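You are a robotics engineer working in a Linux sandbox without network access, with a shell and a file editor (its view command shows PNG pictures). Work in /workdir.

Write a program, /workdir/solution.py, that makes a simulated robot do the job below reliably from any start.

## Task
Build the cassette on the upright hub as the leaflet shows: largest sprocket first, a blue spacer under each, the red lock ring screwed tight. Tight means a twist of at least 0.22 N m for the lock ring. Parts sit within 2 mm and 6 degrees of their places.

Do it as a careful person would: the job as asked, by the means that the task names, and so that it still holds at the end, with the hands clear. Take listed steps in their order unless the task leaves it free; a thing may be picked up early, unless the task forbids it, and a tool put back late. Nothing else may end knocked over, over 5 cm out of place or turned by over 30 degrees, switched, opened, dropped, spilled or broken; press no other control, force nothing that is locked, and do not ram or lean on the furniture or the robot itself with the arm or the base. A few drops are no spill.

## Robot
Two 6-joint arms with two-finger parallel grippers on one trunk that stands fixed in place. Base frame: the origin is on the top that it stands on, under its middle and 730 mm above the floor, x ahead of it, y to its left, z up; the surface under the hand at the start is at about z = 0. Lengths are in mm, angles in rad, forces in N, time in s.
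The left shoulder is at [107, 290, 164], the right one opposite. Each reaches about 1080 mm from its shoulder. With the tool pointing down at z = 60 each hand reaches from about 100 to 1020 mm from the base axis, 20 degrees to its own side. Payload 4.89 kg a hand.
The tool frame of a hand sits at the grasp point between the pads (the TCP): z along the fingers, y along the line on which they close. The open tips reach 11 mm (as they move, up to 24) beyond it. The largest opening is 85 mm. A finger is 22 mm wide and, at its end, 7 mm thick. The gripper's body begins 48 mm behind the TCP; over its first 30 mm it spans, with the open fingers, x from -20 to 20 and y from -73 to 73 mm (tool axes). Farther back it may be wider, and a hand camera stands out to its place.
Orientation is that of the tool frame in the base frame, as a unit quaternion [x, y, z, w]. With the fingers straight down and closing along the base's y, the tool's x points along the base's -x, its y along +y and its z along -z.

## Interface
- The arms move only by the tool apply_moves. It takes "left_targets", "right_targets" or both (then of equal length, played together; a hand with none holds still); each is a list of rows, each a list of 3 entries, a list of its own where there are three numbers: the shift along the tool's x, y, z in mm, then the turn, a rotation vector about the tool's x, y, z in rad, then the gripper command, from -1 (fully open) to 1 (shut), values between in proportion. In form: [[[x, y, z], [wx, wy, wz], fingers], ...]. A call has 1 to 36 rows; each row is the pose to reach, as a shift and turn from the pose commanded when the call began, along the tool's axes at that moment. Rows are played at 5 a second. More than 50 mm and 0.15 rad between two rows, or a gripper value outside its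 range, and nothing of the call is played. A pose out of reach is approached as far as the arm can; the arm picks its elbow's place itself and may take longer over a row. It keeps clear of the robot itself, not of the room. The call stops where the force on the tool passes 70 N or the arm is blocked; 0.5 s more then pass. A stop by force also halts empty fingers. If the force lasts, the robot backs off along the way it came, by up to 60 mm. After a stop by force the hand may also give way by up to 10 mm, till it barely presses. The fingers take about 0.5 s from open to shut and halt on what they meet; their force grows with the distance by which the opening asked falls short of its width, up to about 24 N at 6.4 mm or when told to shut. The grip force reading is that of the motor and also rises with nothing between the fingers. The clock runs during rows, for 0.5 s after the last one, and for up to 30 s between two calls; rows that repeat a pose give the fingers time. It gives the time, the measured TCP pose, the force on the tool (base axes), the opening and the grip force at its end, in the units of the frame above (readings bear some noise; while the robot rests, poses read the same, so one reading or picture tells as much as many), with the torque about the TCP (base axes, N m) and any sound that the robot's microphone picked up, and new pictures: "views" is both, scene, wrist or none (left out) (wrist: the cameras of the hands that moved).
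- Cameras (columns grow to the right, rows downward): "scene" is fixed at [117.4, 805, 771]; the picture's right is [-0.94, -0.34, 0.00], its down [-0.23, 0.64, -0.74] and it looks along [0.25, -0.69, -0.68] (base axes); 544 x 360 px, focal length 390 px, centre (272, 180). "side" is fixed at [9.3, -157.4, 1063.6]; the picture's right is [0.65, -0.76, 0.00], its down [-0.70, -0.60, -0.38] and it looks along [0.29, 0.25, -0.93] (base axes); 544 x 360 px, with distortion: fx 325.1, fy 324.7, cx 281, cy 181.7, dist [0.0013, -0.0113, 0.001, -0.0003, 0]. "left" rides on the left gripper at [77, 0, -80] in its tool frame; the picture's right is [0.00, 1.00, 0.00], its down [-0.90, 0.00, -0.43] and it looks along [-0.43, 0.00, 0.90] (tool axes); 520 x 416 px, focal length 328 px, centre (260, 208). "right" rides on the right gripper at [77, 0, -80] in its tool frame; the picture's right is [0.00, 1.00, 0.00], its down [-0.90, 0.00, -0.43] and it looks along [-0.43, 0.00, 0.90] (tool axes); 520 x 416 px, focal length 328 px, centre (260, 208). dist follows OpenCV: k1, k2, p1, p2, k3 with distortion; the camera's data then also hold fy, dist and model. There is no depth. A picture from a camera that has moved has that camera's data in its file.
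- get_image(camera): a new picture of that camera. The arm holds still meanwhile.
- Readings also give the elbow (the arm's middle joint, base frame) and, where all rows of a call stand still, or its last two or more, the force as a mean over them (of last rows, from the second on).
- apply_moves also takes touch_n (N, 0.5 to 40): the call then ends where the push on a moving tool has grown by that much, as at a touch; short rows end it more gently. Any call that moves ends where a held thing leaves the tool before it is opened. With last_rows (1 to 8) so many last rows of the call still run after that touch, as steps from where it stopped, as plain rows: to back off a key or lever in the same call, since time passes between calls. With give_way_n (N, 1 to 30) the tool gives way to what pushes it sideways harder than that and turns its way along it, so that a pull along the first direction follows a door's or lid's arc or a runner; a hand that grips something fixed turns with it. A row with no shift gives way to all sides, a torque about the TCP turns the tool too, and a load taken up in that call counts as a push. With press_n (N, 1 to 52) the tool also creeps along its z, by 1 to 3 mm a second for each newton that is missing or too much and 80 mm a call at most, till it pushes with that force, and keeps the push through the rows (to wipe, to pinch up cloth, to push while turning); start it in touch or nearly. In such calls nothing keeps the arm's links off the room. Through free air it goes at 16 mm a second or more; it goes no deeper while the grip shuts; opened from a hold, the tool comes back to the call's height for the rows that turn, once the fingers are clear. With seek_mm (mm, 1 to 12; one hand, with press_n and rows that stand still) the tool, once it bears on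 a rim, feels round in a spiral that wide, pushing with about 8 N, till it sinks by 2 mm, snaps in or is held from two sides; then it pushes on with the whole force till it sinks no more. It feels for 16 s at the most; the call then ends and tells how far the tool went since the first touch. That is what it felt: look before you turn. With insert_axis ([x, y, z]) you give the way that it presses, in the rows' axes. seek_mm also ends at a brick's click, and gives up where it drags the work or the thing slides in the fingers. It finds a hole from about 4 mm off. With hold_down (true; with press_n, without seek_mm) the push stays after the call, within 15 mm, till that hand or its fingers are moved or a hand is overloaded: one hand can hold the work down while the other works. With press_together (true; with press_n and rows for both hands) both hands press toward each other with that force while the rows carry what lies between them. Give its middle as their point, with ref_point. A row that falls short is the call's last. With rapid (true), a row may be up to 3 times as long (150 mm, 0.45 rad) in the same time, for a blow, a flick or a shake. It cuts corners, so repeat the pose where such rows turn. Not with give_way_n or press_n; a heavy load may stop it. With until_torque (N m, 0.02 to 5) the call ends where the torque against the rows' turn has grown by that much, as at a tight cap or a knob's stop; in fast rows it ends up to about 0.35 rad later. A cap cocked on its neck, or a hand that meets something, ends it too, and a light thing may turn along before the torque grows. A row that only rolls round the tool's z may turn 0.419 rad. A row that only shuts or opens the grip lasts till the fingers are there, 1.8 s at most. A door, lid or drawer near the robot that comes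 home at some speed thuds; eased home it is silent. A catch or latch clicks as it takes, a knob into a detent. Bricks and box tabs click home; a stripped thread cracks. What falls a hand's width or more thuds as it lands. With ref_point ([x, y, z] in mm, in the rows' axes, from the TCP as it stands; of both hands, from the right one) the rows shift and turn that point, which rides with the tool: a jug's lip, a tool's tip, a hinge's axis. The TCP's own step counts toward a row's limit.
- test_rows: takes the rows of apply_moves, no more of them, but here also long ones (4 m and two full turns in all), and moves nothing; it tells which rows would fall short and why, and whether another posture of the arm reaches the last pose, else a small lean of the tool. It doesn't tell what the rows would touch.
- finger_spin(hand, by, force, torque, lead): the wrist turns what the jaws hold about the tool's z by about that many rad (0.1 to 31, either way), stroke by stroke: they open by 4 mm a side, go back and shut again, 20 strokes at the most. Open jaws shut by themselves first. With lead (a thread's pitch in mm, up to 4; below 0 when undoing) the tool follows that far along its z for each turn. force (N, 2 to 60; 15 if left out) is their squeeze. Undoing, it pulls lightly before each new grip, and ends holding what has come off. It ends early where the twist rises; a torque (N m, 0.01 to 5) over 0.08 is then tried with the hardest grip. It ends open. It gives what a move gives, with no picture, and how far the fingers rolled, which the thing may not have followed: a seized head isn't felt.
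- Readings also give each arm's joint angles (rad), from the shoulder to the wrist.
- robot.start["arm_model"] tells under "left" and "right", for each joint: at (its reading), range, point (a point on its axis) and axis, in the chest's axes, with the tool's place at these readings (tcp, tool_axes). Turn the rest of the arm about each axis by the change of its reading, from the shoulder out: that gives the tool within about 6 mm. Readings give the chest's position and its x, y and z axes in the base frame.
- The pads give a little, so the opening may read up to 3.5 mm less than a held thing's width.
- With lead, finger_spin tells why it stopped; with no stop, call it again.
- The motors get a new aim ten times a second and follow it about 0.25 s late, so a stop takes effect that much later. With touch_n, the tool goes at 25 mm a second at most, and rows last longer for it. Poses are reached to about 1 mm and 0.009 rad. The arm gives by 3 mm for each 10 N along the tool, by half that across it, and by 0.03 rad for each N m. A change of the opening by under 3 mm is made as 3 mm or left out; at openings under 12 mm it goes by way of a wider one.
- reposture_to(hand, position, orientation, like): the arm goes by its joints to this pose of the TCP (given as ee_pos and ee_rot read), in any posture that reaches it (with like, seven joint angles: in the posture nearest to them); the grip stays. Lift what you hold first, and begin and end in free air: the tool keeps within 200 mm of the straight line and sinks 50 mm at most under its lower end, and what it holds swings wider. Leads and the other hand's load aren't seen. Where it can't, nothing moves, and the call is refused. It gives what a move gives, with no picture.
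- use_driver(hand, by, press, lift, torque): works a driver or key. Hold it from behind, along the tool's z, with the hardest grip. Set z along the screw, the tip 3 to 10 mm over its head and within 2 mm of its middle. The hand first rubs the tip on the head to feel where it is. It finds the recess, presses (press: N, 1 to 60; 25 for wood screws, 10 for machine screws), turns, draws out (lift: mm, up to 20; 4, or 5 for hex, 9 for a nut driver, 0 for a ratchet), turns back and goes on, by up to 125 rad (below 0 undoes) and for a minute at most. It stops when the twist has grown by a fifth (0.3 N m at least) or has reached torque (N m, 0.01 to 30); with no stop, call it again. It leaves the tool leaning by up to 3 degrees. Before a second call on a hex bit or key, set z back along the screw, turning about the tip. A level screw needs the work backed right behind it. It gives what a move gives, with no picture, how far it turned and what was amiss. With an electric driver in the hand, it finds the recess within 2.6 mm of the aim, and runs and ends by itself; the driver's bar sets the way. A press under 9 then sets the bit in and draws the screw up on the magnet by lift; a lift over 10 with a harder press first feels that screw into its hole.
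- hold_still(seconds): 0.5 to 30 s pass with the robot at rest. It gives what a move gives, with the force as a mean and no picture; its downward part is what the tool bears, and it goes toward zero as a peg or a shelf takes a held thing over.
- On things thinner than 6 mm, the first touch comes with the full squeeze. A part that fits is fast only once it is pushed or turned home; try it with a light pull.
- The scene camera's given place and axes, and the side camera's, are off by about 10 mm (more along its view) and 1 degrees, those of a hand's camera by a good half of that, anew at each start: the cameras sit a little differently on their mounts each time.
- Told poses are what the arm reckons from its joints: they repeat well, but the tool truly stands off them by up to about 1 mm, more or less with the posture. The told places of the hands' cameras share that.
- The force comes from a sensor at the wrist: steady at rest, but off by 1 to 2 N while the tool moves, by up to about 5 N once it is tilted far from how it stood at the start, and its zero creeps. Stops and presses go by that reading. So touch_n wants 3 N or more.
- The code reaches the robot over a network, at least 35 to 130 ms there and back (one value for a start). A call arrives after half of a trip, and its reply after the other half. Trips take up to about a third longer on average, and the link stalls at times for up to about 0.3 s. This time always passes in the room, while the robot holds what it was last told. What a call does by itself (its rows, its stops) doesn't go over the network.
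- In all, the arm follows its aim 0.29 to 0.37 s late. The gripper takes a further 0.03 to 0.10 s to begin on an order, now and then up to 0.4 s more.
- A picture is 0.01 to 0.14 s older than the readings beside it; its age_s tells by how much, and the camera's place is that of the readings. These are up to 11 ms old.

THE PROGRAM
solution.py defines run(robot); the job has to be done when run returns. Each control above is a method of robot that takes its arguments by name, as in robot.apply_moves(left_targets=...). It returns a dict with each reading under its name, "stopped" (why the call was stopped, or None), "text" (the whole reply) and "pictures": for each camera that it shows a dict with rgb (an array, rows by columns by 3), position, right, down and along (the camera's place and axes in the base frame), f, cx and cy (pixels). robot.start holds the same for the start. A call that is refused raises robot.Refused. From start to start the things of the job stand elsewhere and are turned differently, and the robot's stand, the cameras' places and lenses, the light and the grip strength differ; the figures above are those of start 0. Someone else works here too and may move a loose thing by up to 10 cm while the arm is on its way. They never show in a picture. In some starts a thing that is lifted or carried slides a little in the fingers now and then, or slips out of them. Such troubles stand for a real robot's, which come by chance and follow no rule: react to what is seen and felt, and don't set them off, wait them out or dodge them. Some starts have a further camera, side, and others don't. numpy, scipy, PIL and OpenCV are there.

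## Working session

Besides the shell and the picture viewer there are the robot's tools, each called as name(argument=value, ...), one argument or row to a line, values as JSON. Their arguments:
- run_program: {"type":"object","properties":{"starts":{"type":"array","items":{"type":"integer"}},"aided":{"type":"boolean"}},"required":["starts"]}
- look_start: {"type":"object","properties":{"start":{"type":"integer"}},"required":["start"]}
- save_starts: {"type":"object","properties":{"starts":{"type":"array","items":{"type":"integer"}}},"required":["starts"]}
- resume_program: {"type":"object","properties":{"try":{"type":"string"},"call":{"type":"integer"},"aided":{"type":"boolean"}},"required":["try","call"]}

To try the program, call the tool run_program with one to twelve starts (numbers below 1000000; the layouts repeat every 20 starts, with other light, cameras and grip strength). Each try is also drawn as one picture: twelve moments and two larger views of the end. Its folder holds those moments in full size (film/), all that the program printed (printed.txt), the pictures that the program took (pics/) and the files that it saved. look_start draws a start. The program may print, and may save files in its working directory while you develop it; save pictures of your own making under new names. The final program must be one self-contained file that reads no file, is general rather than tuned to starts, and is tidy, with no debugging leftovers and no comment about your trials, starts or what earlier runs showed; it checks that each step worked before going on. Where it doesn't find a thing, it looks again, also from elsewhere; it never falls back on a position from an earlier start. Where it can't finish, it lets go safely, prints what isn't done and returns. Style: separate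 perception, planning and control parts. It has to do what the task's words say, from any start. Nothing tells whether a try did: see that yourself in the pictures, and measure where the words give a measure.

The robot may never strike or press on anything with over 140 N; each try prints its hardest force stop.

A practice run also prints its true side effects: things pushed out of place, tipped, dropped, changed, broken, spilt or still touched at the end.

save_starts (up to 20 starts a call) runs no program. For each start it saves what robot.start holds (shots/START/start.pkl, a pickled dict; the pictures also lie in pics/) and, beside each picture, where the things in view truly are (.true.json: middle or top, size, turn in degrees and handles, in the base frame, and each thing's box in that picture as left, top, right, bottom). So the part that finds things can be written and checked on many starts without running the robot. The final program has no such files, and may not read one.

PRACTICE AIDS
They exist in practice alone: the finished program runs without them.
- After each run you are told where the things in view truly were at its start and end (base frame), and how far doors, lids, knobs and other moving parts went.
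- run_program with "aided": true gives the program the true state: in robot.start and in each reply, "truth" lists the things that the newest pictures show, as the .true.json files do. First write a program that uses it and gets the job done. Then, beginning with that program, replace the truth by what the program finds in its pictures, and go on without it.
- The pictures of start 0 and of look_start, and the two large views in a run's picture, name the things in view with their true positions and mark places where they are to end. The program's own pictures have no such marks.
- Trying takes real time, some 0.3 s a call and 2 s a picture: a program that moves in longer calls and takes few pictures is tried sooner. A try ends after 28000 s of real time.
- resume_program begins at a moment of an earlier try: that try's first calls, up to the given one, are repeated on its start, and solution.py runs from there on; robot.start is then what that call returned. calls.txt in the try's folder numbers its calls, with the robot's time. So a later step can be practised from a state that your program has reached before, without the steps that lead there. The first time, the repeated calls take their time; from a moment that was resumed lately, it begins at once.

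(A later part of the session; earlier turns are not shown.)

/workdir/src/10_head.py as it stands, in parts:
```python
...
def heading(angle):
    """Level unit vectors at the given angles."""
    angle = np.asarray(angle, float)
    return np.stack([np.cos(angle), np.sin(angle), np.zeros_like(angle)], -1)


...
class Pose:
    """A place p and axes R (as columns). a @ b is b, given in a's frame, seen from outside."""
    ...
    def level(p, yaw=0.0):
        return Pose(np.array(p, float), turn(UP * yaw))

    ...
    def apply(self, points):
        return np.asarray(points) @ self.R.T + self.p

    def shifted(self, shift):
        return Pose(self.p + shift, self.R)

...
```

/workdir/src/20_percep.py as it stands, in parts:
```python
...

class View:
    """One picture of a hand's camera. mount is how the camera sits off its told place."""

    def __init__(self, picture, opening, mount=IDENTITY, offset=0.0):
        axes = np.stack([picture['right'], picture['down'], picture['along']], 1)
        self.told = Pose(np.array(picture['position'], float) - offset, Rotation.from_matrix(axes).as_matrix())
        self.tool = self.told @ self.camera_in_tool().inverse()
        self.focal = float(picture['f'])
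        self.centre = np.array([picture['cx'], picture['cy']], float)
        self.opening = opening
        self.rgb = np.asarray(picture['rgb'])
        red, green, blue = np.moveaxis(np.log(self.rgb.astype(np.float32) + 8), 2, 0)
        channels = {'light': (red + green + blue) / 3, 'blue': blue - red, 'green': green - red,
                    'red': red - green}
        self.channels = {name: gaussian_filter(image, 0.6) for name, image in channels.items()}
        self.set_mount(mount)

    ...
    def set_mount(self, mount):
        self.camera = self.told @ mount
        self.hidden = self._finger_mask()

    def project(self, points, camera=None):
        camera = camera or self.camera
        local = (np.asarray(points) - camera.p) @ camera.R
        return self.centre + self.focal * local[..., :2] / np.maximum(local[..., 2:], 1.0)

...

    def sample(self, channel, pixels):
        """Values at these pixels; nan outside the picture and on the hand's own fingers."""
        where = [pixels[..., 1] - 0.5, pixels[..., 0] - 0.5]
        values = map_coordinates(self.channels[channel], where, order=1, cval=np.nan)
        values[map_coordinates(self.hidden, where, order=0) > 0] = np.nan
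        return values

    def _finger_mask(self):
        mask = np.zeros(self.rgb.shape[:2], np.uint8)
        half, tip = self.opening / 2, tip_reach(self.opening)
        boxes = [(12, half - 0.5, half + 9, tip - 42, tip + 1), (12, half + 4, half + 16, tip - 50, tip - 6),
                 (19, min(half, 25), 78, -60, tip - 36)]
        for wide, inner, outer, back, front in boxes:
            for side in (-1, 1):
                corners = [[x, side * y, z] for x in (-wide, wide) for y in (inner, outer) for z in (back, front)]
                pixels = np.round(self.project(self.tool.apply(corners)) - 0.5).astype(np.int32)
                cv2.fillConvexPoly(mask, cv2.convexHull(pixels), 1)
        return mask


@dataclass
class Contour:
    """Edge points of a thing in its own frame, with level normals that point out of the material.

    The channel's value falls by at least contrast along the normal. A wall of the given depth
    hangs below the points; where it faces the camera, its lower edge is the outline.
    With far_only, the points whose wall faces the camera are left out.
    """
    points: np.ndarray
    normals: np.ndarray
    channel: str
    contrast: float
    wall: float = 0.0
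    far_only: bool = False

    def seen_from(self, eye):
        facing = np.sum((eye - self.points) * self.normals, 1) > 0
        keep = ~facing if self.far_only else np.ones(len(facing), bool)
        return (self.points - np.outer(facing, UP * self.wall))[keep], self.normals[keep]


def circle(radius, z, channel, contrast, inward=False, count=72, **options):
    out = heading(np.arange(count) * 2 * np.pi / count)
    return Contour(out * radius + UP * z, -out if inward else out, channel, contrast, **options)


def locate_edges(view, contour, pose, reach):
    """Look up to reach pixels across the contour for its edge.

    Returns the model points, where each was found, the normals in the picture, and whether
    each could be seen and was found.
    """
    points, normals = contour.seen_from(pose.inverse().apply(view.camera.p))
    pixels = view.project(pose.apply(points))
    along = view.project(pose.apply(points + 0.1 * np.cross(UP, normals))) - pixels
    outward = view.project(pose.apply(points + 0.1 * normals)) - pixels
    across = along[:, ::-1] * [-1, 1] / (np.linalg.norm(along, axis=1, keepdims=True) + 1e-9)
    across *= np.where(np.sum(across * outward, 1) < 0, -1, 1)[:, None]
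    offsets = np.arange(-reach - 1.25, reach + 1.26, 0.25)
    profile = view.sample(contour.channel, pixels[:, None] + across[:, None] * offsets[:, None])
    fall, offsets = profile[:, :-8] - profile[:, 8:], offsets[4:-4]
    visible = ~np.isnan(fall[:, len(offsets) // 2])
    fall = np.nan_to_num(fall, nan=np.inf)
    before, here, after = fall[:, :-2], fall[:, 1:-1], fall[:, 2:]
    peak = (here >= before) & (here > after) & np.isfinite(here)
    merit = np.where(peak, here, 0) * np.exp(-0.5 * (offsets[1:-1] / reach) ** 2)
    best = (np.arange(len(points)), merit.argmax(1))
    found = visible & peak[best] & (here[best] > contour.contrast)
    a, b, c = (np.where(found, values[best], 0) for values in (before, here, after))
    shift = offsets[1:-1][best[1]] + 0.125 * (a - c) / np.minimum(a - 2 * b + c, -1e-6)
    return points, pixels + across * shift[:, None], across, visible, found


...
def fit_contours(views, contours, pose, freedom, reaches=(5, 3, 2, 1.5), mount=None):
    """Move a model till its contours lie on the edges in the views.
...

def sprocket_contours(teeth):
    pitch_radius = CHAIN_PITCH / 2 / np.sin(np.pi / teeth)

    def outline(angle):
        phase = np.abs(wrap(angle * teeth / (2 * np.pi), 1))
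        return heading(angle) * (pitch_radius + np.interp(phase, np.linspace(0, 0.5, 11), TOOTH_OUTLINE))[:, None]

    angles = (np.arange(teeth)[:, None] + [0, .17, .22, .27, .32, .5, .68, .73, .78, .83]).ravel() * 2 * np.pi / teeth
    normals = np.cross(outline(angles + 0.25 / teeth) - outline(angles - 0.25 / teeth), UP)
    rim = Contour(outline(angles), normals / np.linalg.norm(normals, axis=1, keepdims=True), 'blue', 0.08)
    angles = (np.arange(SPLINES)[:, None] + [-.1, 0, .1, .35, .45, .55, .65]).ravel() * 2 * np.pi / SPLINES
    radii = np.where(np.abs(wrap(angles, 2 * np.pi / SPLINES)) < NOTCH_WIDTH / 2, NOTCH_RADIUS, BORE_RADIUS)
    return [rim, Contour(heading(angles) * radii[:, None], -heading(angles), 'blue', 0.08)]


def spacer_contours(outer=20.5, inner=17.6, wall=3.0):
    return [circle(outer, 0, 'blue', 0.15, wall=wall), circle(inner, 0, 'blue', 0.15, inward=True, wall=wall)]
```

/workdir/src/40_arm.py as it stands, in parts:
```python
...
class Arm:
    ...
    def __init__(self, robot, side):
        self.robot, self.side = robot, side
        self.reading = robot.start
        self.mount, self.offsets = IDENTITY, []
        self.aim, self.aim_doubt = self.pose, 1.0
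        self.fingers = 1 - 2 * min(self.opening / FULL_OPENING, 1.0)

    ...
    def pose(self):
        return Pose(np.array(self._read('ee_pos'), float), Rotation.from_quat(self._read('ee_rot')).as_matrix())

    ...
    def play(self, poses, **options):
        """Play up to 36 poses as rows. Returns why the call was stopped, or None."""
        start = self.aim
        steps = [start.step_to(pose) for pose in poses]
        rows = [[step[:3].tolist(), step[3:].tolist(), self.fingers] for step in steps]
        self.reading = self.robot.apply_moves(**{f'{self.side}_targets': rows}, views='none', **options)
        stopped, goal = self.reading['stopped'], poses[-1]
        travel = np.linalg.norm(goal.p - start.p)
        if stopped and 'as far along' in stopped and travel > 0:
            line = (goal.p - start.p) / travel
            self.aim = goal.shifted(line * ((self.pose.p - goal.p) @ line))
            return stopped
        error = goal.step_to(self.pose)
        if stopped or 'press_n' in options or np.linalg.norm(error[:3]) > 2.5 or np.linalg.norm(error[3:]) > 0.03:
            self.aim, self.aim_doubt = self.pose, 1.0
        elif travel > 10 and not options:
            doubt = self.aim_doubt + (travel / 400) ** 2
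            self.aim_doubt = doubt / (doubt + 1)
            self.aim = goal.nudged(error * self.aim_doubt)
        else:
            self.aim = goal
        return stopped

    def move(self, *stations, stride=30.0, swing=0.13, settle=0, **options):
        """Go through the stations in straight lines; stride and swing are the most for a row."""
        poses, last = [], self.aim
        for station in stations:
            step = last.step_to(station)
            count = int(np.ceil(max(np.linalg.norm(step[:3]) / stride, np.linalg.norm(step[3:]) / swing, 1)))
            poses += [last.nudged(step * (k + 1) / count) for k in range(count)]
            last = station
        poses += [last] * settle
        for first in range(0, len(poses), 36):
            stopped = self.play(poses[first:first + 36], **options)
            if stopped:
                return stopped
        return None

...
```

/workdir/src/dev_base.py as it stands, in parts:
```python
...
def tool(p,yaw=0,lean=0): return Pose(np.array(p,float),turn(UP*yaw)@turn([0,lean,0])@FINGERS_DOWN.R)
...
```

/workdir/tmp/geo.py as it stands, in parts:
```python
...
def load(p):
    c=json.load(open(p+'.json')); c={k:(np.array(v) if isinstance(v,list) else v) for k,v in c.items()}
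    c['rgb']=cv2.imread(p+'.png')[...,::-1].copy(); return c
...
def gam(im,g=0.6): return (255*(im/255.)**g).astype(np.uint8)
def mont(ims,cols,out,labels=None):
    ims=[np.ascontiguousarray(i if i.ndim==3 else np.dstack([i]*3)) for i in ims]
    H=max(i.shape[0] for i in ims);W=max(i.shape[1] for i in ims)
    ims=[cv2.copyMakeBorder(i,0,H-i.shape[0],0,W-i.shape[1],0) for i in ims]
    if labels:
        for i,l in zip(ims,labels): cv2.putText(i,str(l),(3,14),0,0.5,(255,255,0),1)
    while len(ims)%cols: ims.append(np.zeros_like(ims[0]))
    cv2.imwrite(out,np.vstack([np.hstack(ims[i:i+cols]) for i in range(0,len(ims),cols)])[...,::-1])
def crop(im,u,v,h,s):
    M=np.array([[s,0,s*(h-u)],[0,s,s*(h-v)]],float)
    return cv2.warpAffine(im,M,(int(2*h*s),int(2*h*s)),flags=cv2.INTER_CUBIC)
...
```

View /workdir/tmp/a.png

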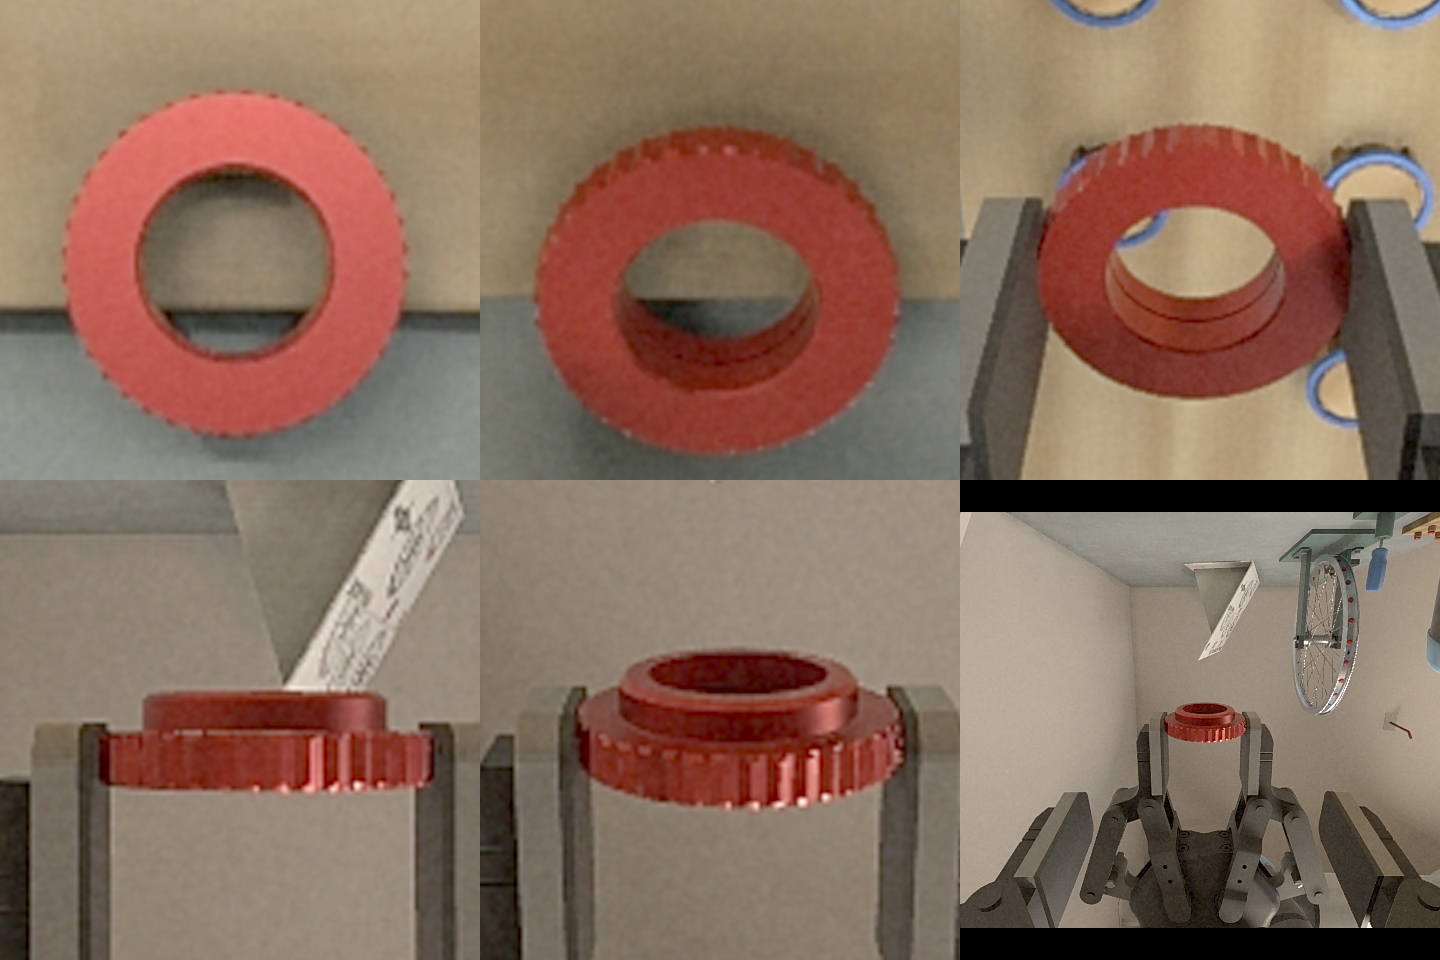

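```bash
cd /workdir
python3 - <<'E'
p='src/20_percep.py'; s=open(p).read()
a=s.index("        red, green, blue = np.moveaxis"); b=s.index("        self.set_mount(mount)")
s=s[:a]+"        self.smooth = gaussian_filter(self.rgb.astype(np.float32), (0.6, 0.6, 0))\n"+s[b:]
a=s.index("    def sample("); b=s.index("    def _finger_mask")
s=s[:a]+'''    def sample(self, pixels):
        """Colours at these pixels; nan outside the picture and on the hand's own fingers."""
        where = [pixels[..., 1] - 0.5, pixels[..., 0] - 0.5]
        colours = np.stack([map_coordinates(self.smooth[..., k], where, order=1, cval=np.nan) for k in range(3)], -1)
        colours[map_coordinates(self.hidden, where, order=0) > 0] = np.nan
        return colours

'''+s[b:]
s=s.replace('''class View:''','''# Mixes of the logarithms of red, green and blue. The tints don't change with light or shade.
TINTS = {'light': (1 / 3, 1 / 3, 1 / 3), 'blue': (-1, 0, 1), 'green': (-1, 1, 0), 'red': (1, -1, 0)}


def logarithm(colours):
    return np.log(colours + 8)


class View:''',1)
a=s.index("    offsets = np.arange(-reach"); b=s.index("@dataclass\nclass Fit")
s=s[:a]+'''    offsets = np.arange(-reach - 2.25, reach + 2.26, 0.25)
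    colours = view.sample(pixels[:, None] + across[:, None] * offsets[:, None])
    change, offsets = colours[:, :-8] - colours[:, 8:], offsets[4:-4]
    ratio = logarithm(colours[:, :-8]) - logarithm(colours[:, 8:])
    fall = ratio @ TINTS[contour.tint] if contour.tint else np.linalg.norm(ratio, axis=2)
    visible = ~np.isnan(fall[:, len(offsets) // 2])
    here = fall[:, 5:-5]
    peak = (here >= fall[:, 4:-6]) & (here > fall[:, 6:-4]) & (here > contour.contrast)
    merit = np.sqrt(np.where(peak, here, 0)) * np.exp(-0.5 * (offsets[5:-5] / reach) ** 2)
    row, best = np.arange(len(points))[:, None], merit.argmax(1)[:, None] + 5
    # Logarithms pull a blurred edge toward its dark side, so the plain colours give its place.
    near = best + np.arange(-5, 6)
    steepness = np.nan_to_num(np.sum(change[row, near] * change[row, best], 2))
    weight = np.maximum(steepness - 0.7 * steepness.max(1, keepdims=True), 0) + 1e-9
    shift = np.sum(weight * offsets[near], 1) / weight.sum(1)
    return points, pixels + across * shift[:, None], across, visible, visible & peak.any(1)


'''+s[b:]
s=s.replace("    channel: str\n","    tint: str\n").replace("def circle(radius, z, channel,","def circle(radius, z, tint,").replace("else out, channel, contrast","else out, tint, contrast")
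s=s.replace("The channel's value falls by at least contrast along the normal.","The tint falls by at least contrast along the normal (no tint: any change will do).")
s=s.replace("def sprocket_contours(teeth):","def sprocket_contours(teeth, tint='blue', **options):").replace("keepdims=True), 'blue', 0.08)","keepdims=True), tint, 0.08, **options)").replace("-heading(angles), 'blue', 0.08)","-heading(angles), tint, 0.08, **options)")
s+='''def ring_contours(outer=20.0, inner=11.0, flange=6.0, height=10.5):
    return [circle(outer, 0, 'red', 0.15, wall=flange), circle(inner, 0, 'red', 0.15, inward=True, wall=height)]


'''
open(p,'w').write(s)
p='src/40_arm.py'; s=open(p).read()
a=s.index("        stopped, goal = self.reading"); b=s.index("    def move(")
s=s[:a]+'''        # The arm ignores steps of under a millimetre but keeps them in its aim.
        moved = max(np.linalg.norm(step[:3]) for step in steps) > 1.5
        stopped = self.reading['stopped']
        self.aim = self.pose if moved or stopped or 'press_n' in options else poses[-1]
        return stopped

'''+s[b:]
s=s.replace("self.aim, self.aim_doubt = self.pose, 1.0","self.aim = self.pose")
open(p,'w').write(s)
E
cat > tmp/off.py <<'E'
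import sys,pickle,glob,os
sys.path.insert(0,'tmp')
from geo import gam,mont,crop
for f in sorted(glob.glob('src/[123]0_*.py'))+sorted(glob.glob('src/2[1-9]_*.py')): exec(compile(open(f).read(),f,'exec'))
def ps(P): return f'{np.round(P.p,2)} yaw {np.degrees(P.yaw):.2f} tilt {np.round(np.degrees(P.R[:2,2]),2)}'
np.set_printoptions(suppress=True,linewidth=200)
def V(run,n,offset=0.0):
    run=glob.glob(f'runs/{run:03d}_*')[0] if isinstance(run,int) else run
    d=pickle.load(open(f'{run}/v_{n}.pkl','rb'))
    v=View(d['pic'],d['opening'],Pose(**d['mount']),offset); v.extra=d.get('extra'); return v
def overlay(v,items,u=260,w=260,h=110,s=3,g=.7):
    im=np.ascontiguousarray(gam(crop(v.rgb,u,w,h,s),g))
    for C,P in items:
        for c in C:
            pts,q,n,vis,fo=locate_edges(v,c,P,1.5); uv=v.project(P.apply(pts)); e=((uv-q)*n).sum(1)
            for (a,b),vi,f,ee in zip((uv-.5-[u-h,w-h])*s,vis,fo,e):
                if vi: cv2.circle(im,(int(a*16),int(b*16)),14,(0,255,0) if f and abs(ee)<.9 else (255,0,0),-1,cv2.LINE_AA,4)
    return im
E
cat > tmp/sp.py <<'E'
exec(open('tmp/off.py').read())
off=np.array([-.25,-.55,.7])
obs=[(V(6,'l18pre',off),(410,325)),(V(6,'l17pre',off),(410,235)),(V(6,'l16pre',off),(315,415))]+[(V(6,f'calleft{i}',off),(315,235)) for i in ()]
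obs+=[(V(6,'l18grip',off),(410,325)),(V(6,'l17grip',off),(410,235))]
# radial residuals of top-only and wall edges
for v,xy in obs:
    P=Pose.level([*xy,27.2])
    f=fit_contours([v],spacer_contours(),P,[5,5,0,0,0,0]);out=[ps(f.pose)]
    for c in spacer_contours():
        pts,q,n,vis,fo=locate_edges(v,c,f.pose,2); e=((q-v.project(f.pose.apply(pts)))*n).sum(1)
        e[~fo]=np.nan; out.append(np.round(np.nanmedian(np.roll(e,3).reshape(12,6),1),1))
    print(*out,sep='\n   ')
ims=[]
for n in ('l18hover','l18wood'):
    v=V(6,n,off); P=Pose.level(v.tool.p+[0,0,-17.7]); f=fit_contours([v],spacer_contours(),P,[5,5,5,.1,.1,0]);print(ps(f.pose.shifted(-v.tool.p)),f.visible,f.matched)
    ims.append(overlay(v,[(spacer_contours(),f.pose)],260,285,62,7))
mont(ims,2,'tmp/a.png')
Vs=[V(7,f'ring{i}') for i in range(4)]
f=fit_contours(Vs,ring_contours(),Pose.level([464,398,22.5]),[5,5,5,.1,.1,0]);print(ps(f.pose),f.visible,f.matched)
for v in Vs[:2]:
    for c in ring_contours():
        pts,q,n,vis,fo=locate_edges(v,c,f.pose,2); e=((q-v.project(f.pose.apply(pts)))*n).sum(1)
        e[~fo]=np.nan; print(np.round(np.nanmedian(np.roll(e,3).reshape(12,6),1),1))
E
python3 tmp/sp.py 2>&1 | grep -v -i "warn\|nanmedian"
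```

```text
[409.51 325.22  27.2 ] yaw 0.00 tilt [0. 0.]
   [-0.  -0.2 -0.4 -0.1 -0.8 -0.8 -0.4 -0.6 -0.7 -0.4 -0.2 -0. ]
   [-0.1  0.2  0.1  0.1  0.1 -0.3 -0.4 -0.4 -0.1 -0.1  0.4 -0.1]
[409.68 235.18  27.2 ] yaw 0.00 tilt [0. 0.]
   [ 0.  -0.2 -0.4  0.1 -0.6 -0.5 -0.3 -0.3 -0.7 -0.3 -0.2 -0.1]
   [-0.1  0.   0.1 -0.2  0.2 -0.5 -0.3 -0.2 -0.1 -0.2 -0.2 -0.2]
[314.62 415.24  27.2 ] yaw 0.00 tilt [0. 0.]
   [-0.5 -0.5 -0.4 -0.2 -0.7 -1.  -0.5 -0.7 -0.9 -0.4 -0.5 -0.3]
   [-0.4  0.   0.3 -0.  -0.  -0.3  0.2  0.4 -0.  -0.1 -0.2 -0.3]
[409.48 325.04  27.2 ] yaw 0.00 tilt [0. 0.]
   [-0.3 -0.3 -0.1  nan -1.3 -0.2 -0.2 -0.3 -0.3  nan  0.   0.1]
   [ 0.3 -0.5 -0.1 -0.1  0.6 -0.3 -0.  -0.5  0.1 -0.  -1.6 -0.4]
[409.45 234.67  27.2 ] yaw 0.00 tilt [0. 0.]
   [-0.3 -0.  -0.   nan -1.3 -0.1 -0.2 -0.4 -0.4  nan -0.3 -0.1]
   [-0.6 -0.7 -0.3  0.1 -0.2 -0.6 -0.1 -0.3  0.6 -1.  -0.8 -0.3]
[ -0.7    0.19 -17.19] yaw 0.00 tilt [ 0.83 -0.6 ] [53 72] [43 48]
[  0.76   0.05 -19.  ] yaw 0.00 tilt [-1.07  0.09] [55 72] [42 55]
[464.84 397.52  25.17] yaw 0.00 tilt [ 0.68 -1.28] [288 288] [64 98]
[ 1.6  1.2 -0.3 -1.7  nan  nan  nan  nan  nan -1.9 -0.4  1. ]
[ nan -1.8 -1.3 -0.3  1.4  nan  nan  nan  0.8 -0.6 -2.3 -2.5]
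[-1.3 -1.9  nan  nan  nan  nan  nan  nan  nan  nan -1.5 -1.5]
[-0.2 -0.   0.6  0.6  0.5 -0.1 -0.3  0.1  0.5  0.4 -0.2 -0.2]
```

View /workdir/tmp/a.png

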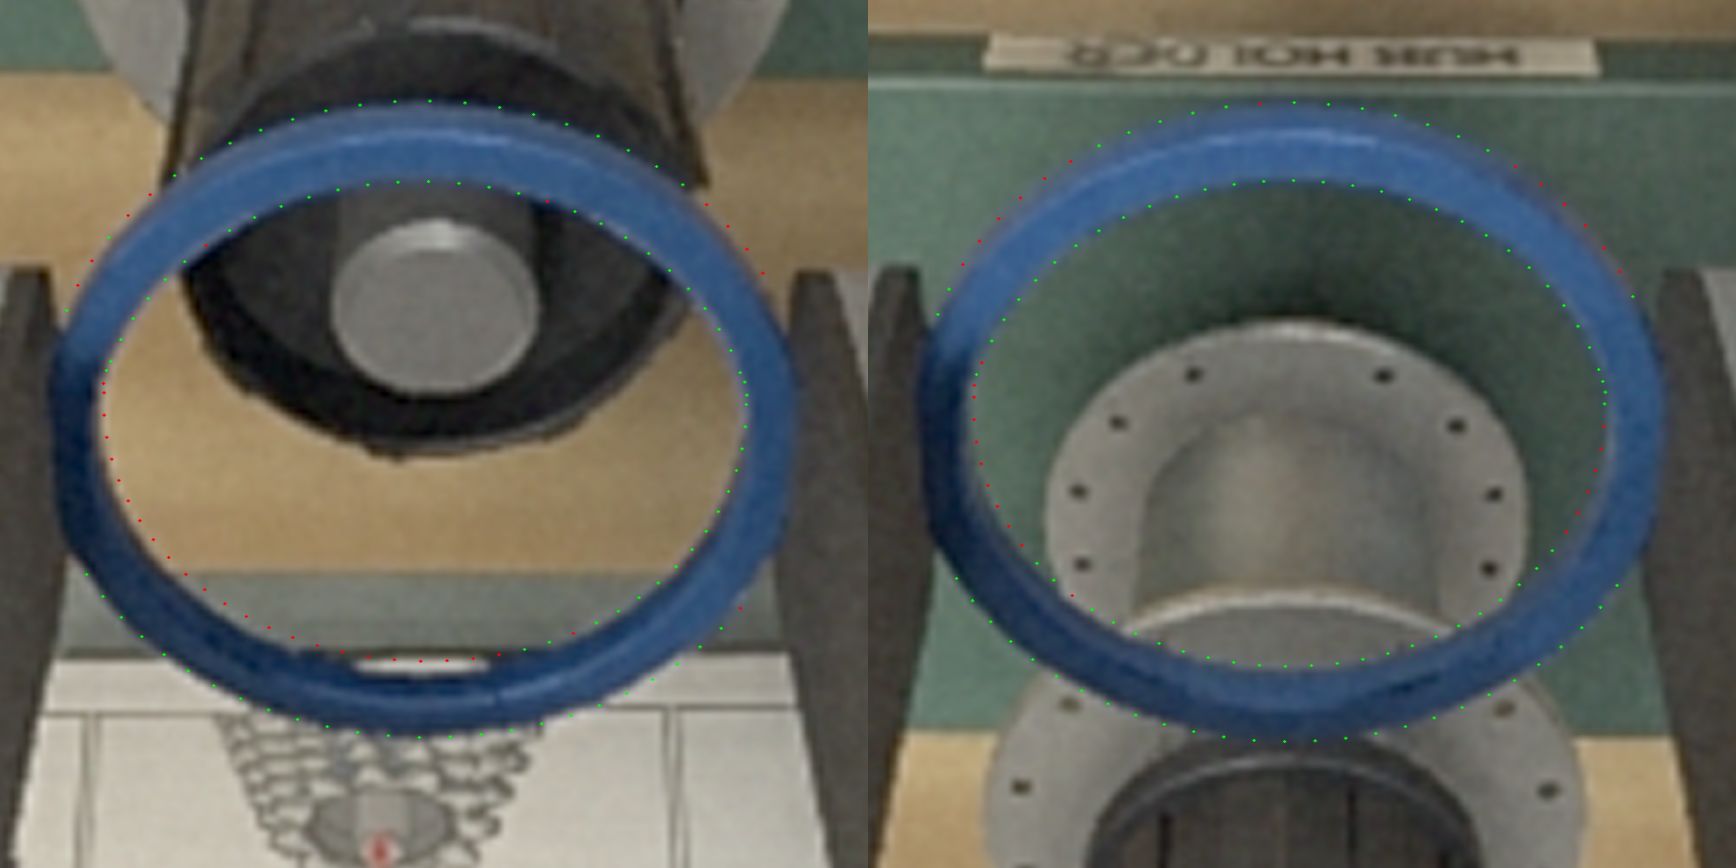

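```bash
cd /workdir; ls; ls src tmp runs; cat src/10_head.py
```

```text
pics
runs
shots
solution.py
src
start0
tmp
runs:
002_start1
003_start0
004_start0
005_start0
006_start0
007_start0

src:
10_head.py
20_percep.py
40_arm.py
dev1.py
dev2.py
dev_base.py

tmp:
a.png
b.png
c.png
cal0.py
cal1.py
geo.py
lib0.py
m0.npy
m1.npy
m1.py
mont.py
off.py
prof.py
scenes0.png
scenes1.png
sp.py
"""Build a bicycle cassette on an upright hub with two arms.

Lengths are in mm and angles in rad, in the robot's base frame unless a name says otherwise.
The file has three parts: perception (pictures to poses), planning (poses to grasps and
paths) and control (arms, and the steps of the job with their checks).
"""
from dataclasses import dataclass

import cv2
import numpy as np
from scipy.ndimage import gaussian_filter, map_coordinates, maximum_filter
from scipy.optimize import least_squares
from scipy.signal import fftconvolve
from scipy.spatial.transform import Rotation

# Heights of the work place.
BOARD_TOP = 12.0
POST_SEAT = 24.0

# The hub, with heights above the underside of its plate.
PLATE_HALF = (75.0, 50.0)
PLATE_THICKNESS = 12.0
FLANGE_RADIUS, FLANGE_HEIGHT = 29.9, 72.8
RIM_RADIUS, RIM_HEIGHT = 15.1, 120.5
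AXLE_RADIUS, AXLE_HEIGHT = 6.05, 126.9
SPLINES = 9

# The sprockets. A tooth's outline is given about the pitch circle, from gap to tip.
TOOTH_COUNTS = range(18, 10, -1)
CHAIN_PITCH = 12.7
TOOTH_OUTLINE = (-3.78, -3.65, -3.35, -2.6, -1.47, -0.3, 0.72, 1.97, 2.47, 2.77, 2.95)
BORE_RADIUS, NOTCH_RADIUS, NOTCH_WIDTH = 16.35, 17.45, np.radians(17.3)

# The gripper, in its tool frame.
FULL_OPENING = 85.3
CAMERA_PLACE = np.array([77.0, 0.0, -80.0])
CAMERA_LEAN = 0.444

UP = np.array([0.0, 0.0, 1.0])


class Trouble(Exception):
    """A step cannot be completed."""


def turn(vector):
    return Rotation.from_rotvec(vector).as_matrix()


def wrap(angle, period=2 * np.pi):
    return (angle + period / 2) % period - period / 2


def heading(angle):
    """Level unit vectors at the given angles."""
    angle = np.asarray(angle, float)
    return np.stack([np.cos(angle), np.sin(angle), np.zeros_like(angle)], -1)


@dataclass(frozen=True)
class Pose:
    """A place p and axes R (as columns). a @ b is b, given in a's frame, seen from outside."""
    p: np.ndarray
    R: np.ndarray

    @staticmethod
    def level(p, yaw=0.0):
        return Pose(np.array(p, float), turn(UP * yaw))

    def __matmul__(self, other):
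        return Pose(self.p + self.R @ other.p, self.R @ other.R)

    def inverse(self):
        return Pose(-self.R.T @ self.p, self.R.T)

    def apply(self, points):
        return np.asarray(points) @ self.R.T + self.p

    def shifted(self, shift):
        return Pose(self.p + shift, self.R)

    def at_height(self, z):
        return Pose(np.array([self.p[0], self.p[1], z]), self.R)

    def nudged(self, step):
        """This pose after a shift (step[:3]) and turn (step[3:]) along its own axes."""
        return self @ Pose(np.array(step[:3], float), turn(step[3:]))

    def step_to(self, other):
        local = self.inverse() @ other
        return np.r_[local.p, Rotation.from_matrix(local.R).as_rotvec()]

    @property
    def yaw(self):
        return float(np.arctan2(self.R[1, 0] - self.R[0, 1], self.R[0, 0] + self.R[1, 1]))

    @property
    def tilt(self):
        return float(np.arccos(np.clip(self.R[2, 2], -1, 1)))


IDENTITY = Pose.level([0, 0, 0])
FINGERS_DOWN = Pose(np.zeros(3), np.diag([-1.0, 1.0, -1.0]))


def tip_reach(opening):
    """How far the finger tips stand beyond the TCP: they swing on links as the jaws move."""
    return float(np.sqrt(57.15 ** 2 - (opening / 2 - 5) ** 2) - 32.7)
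```

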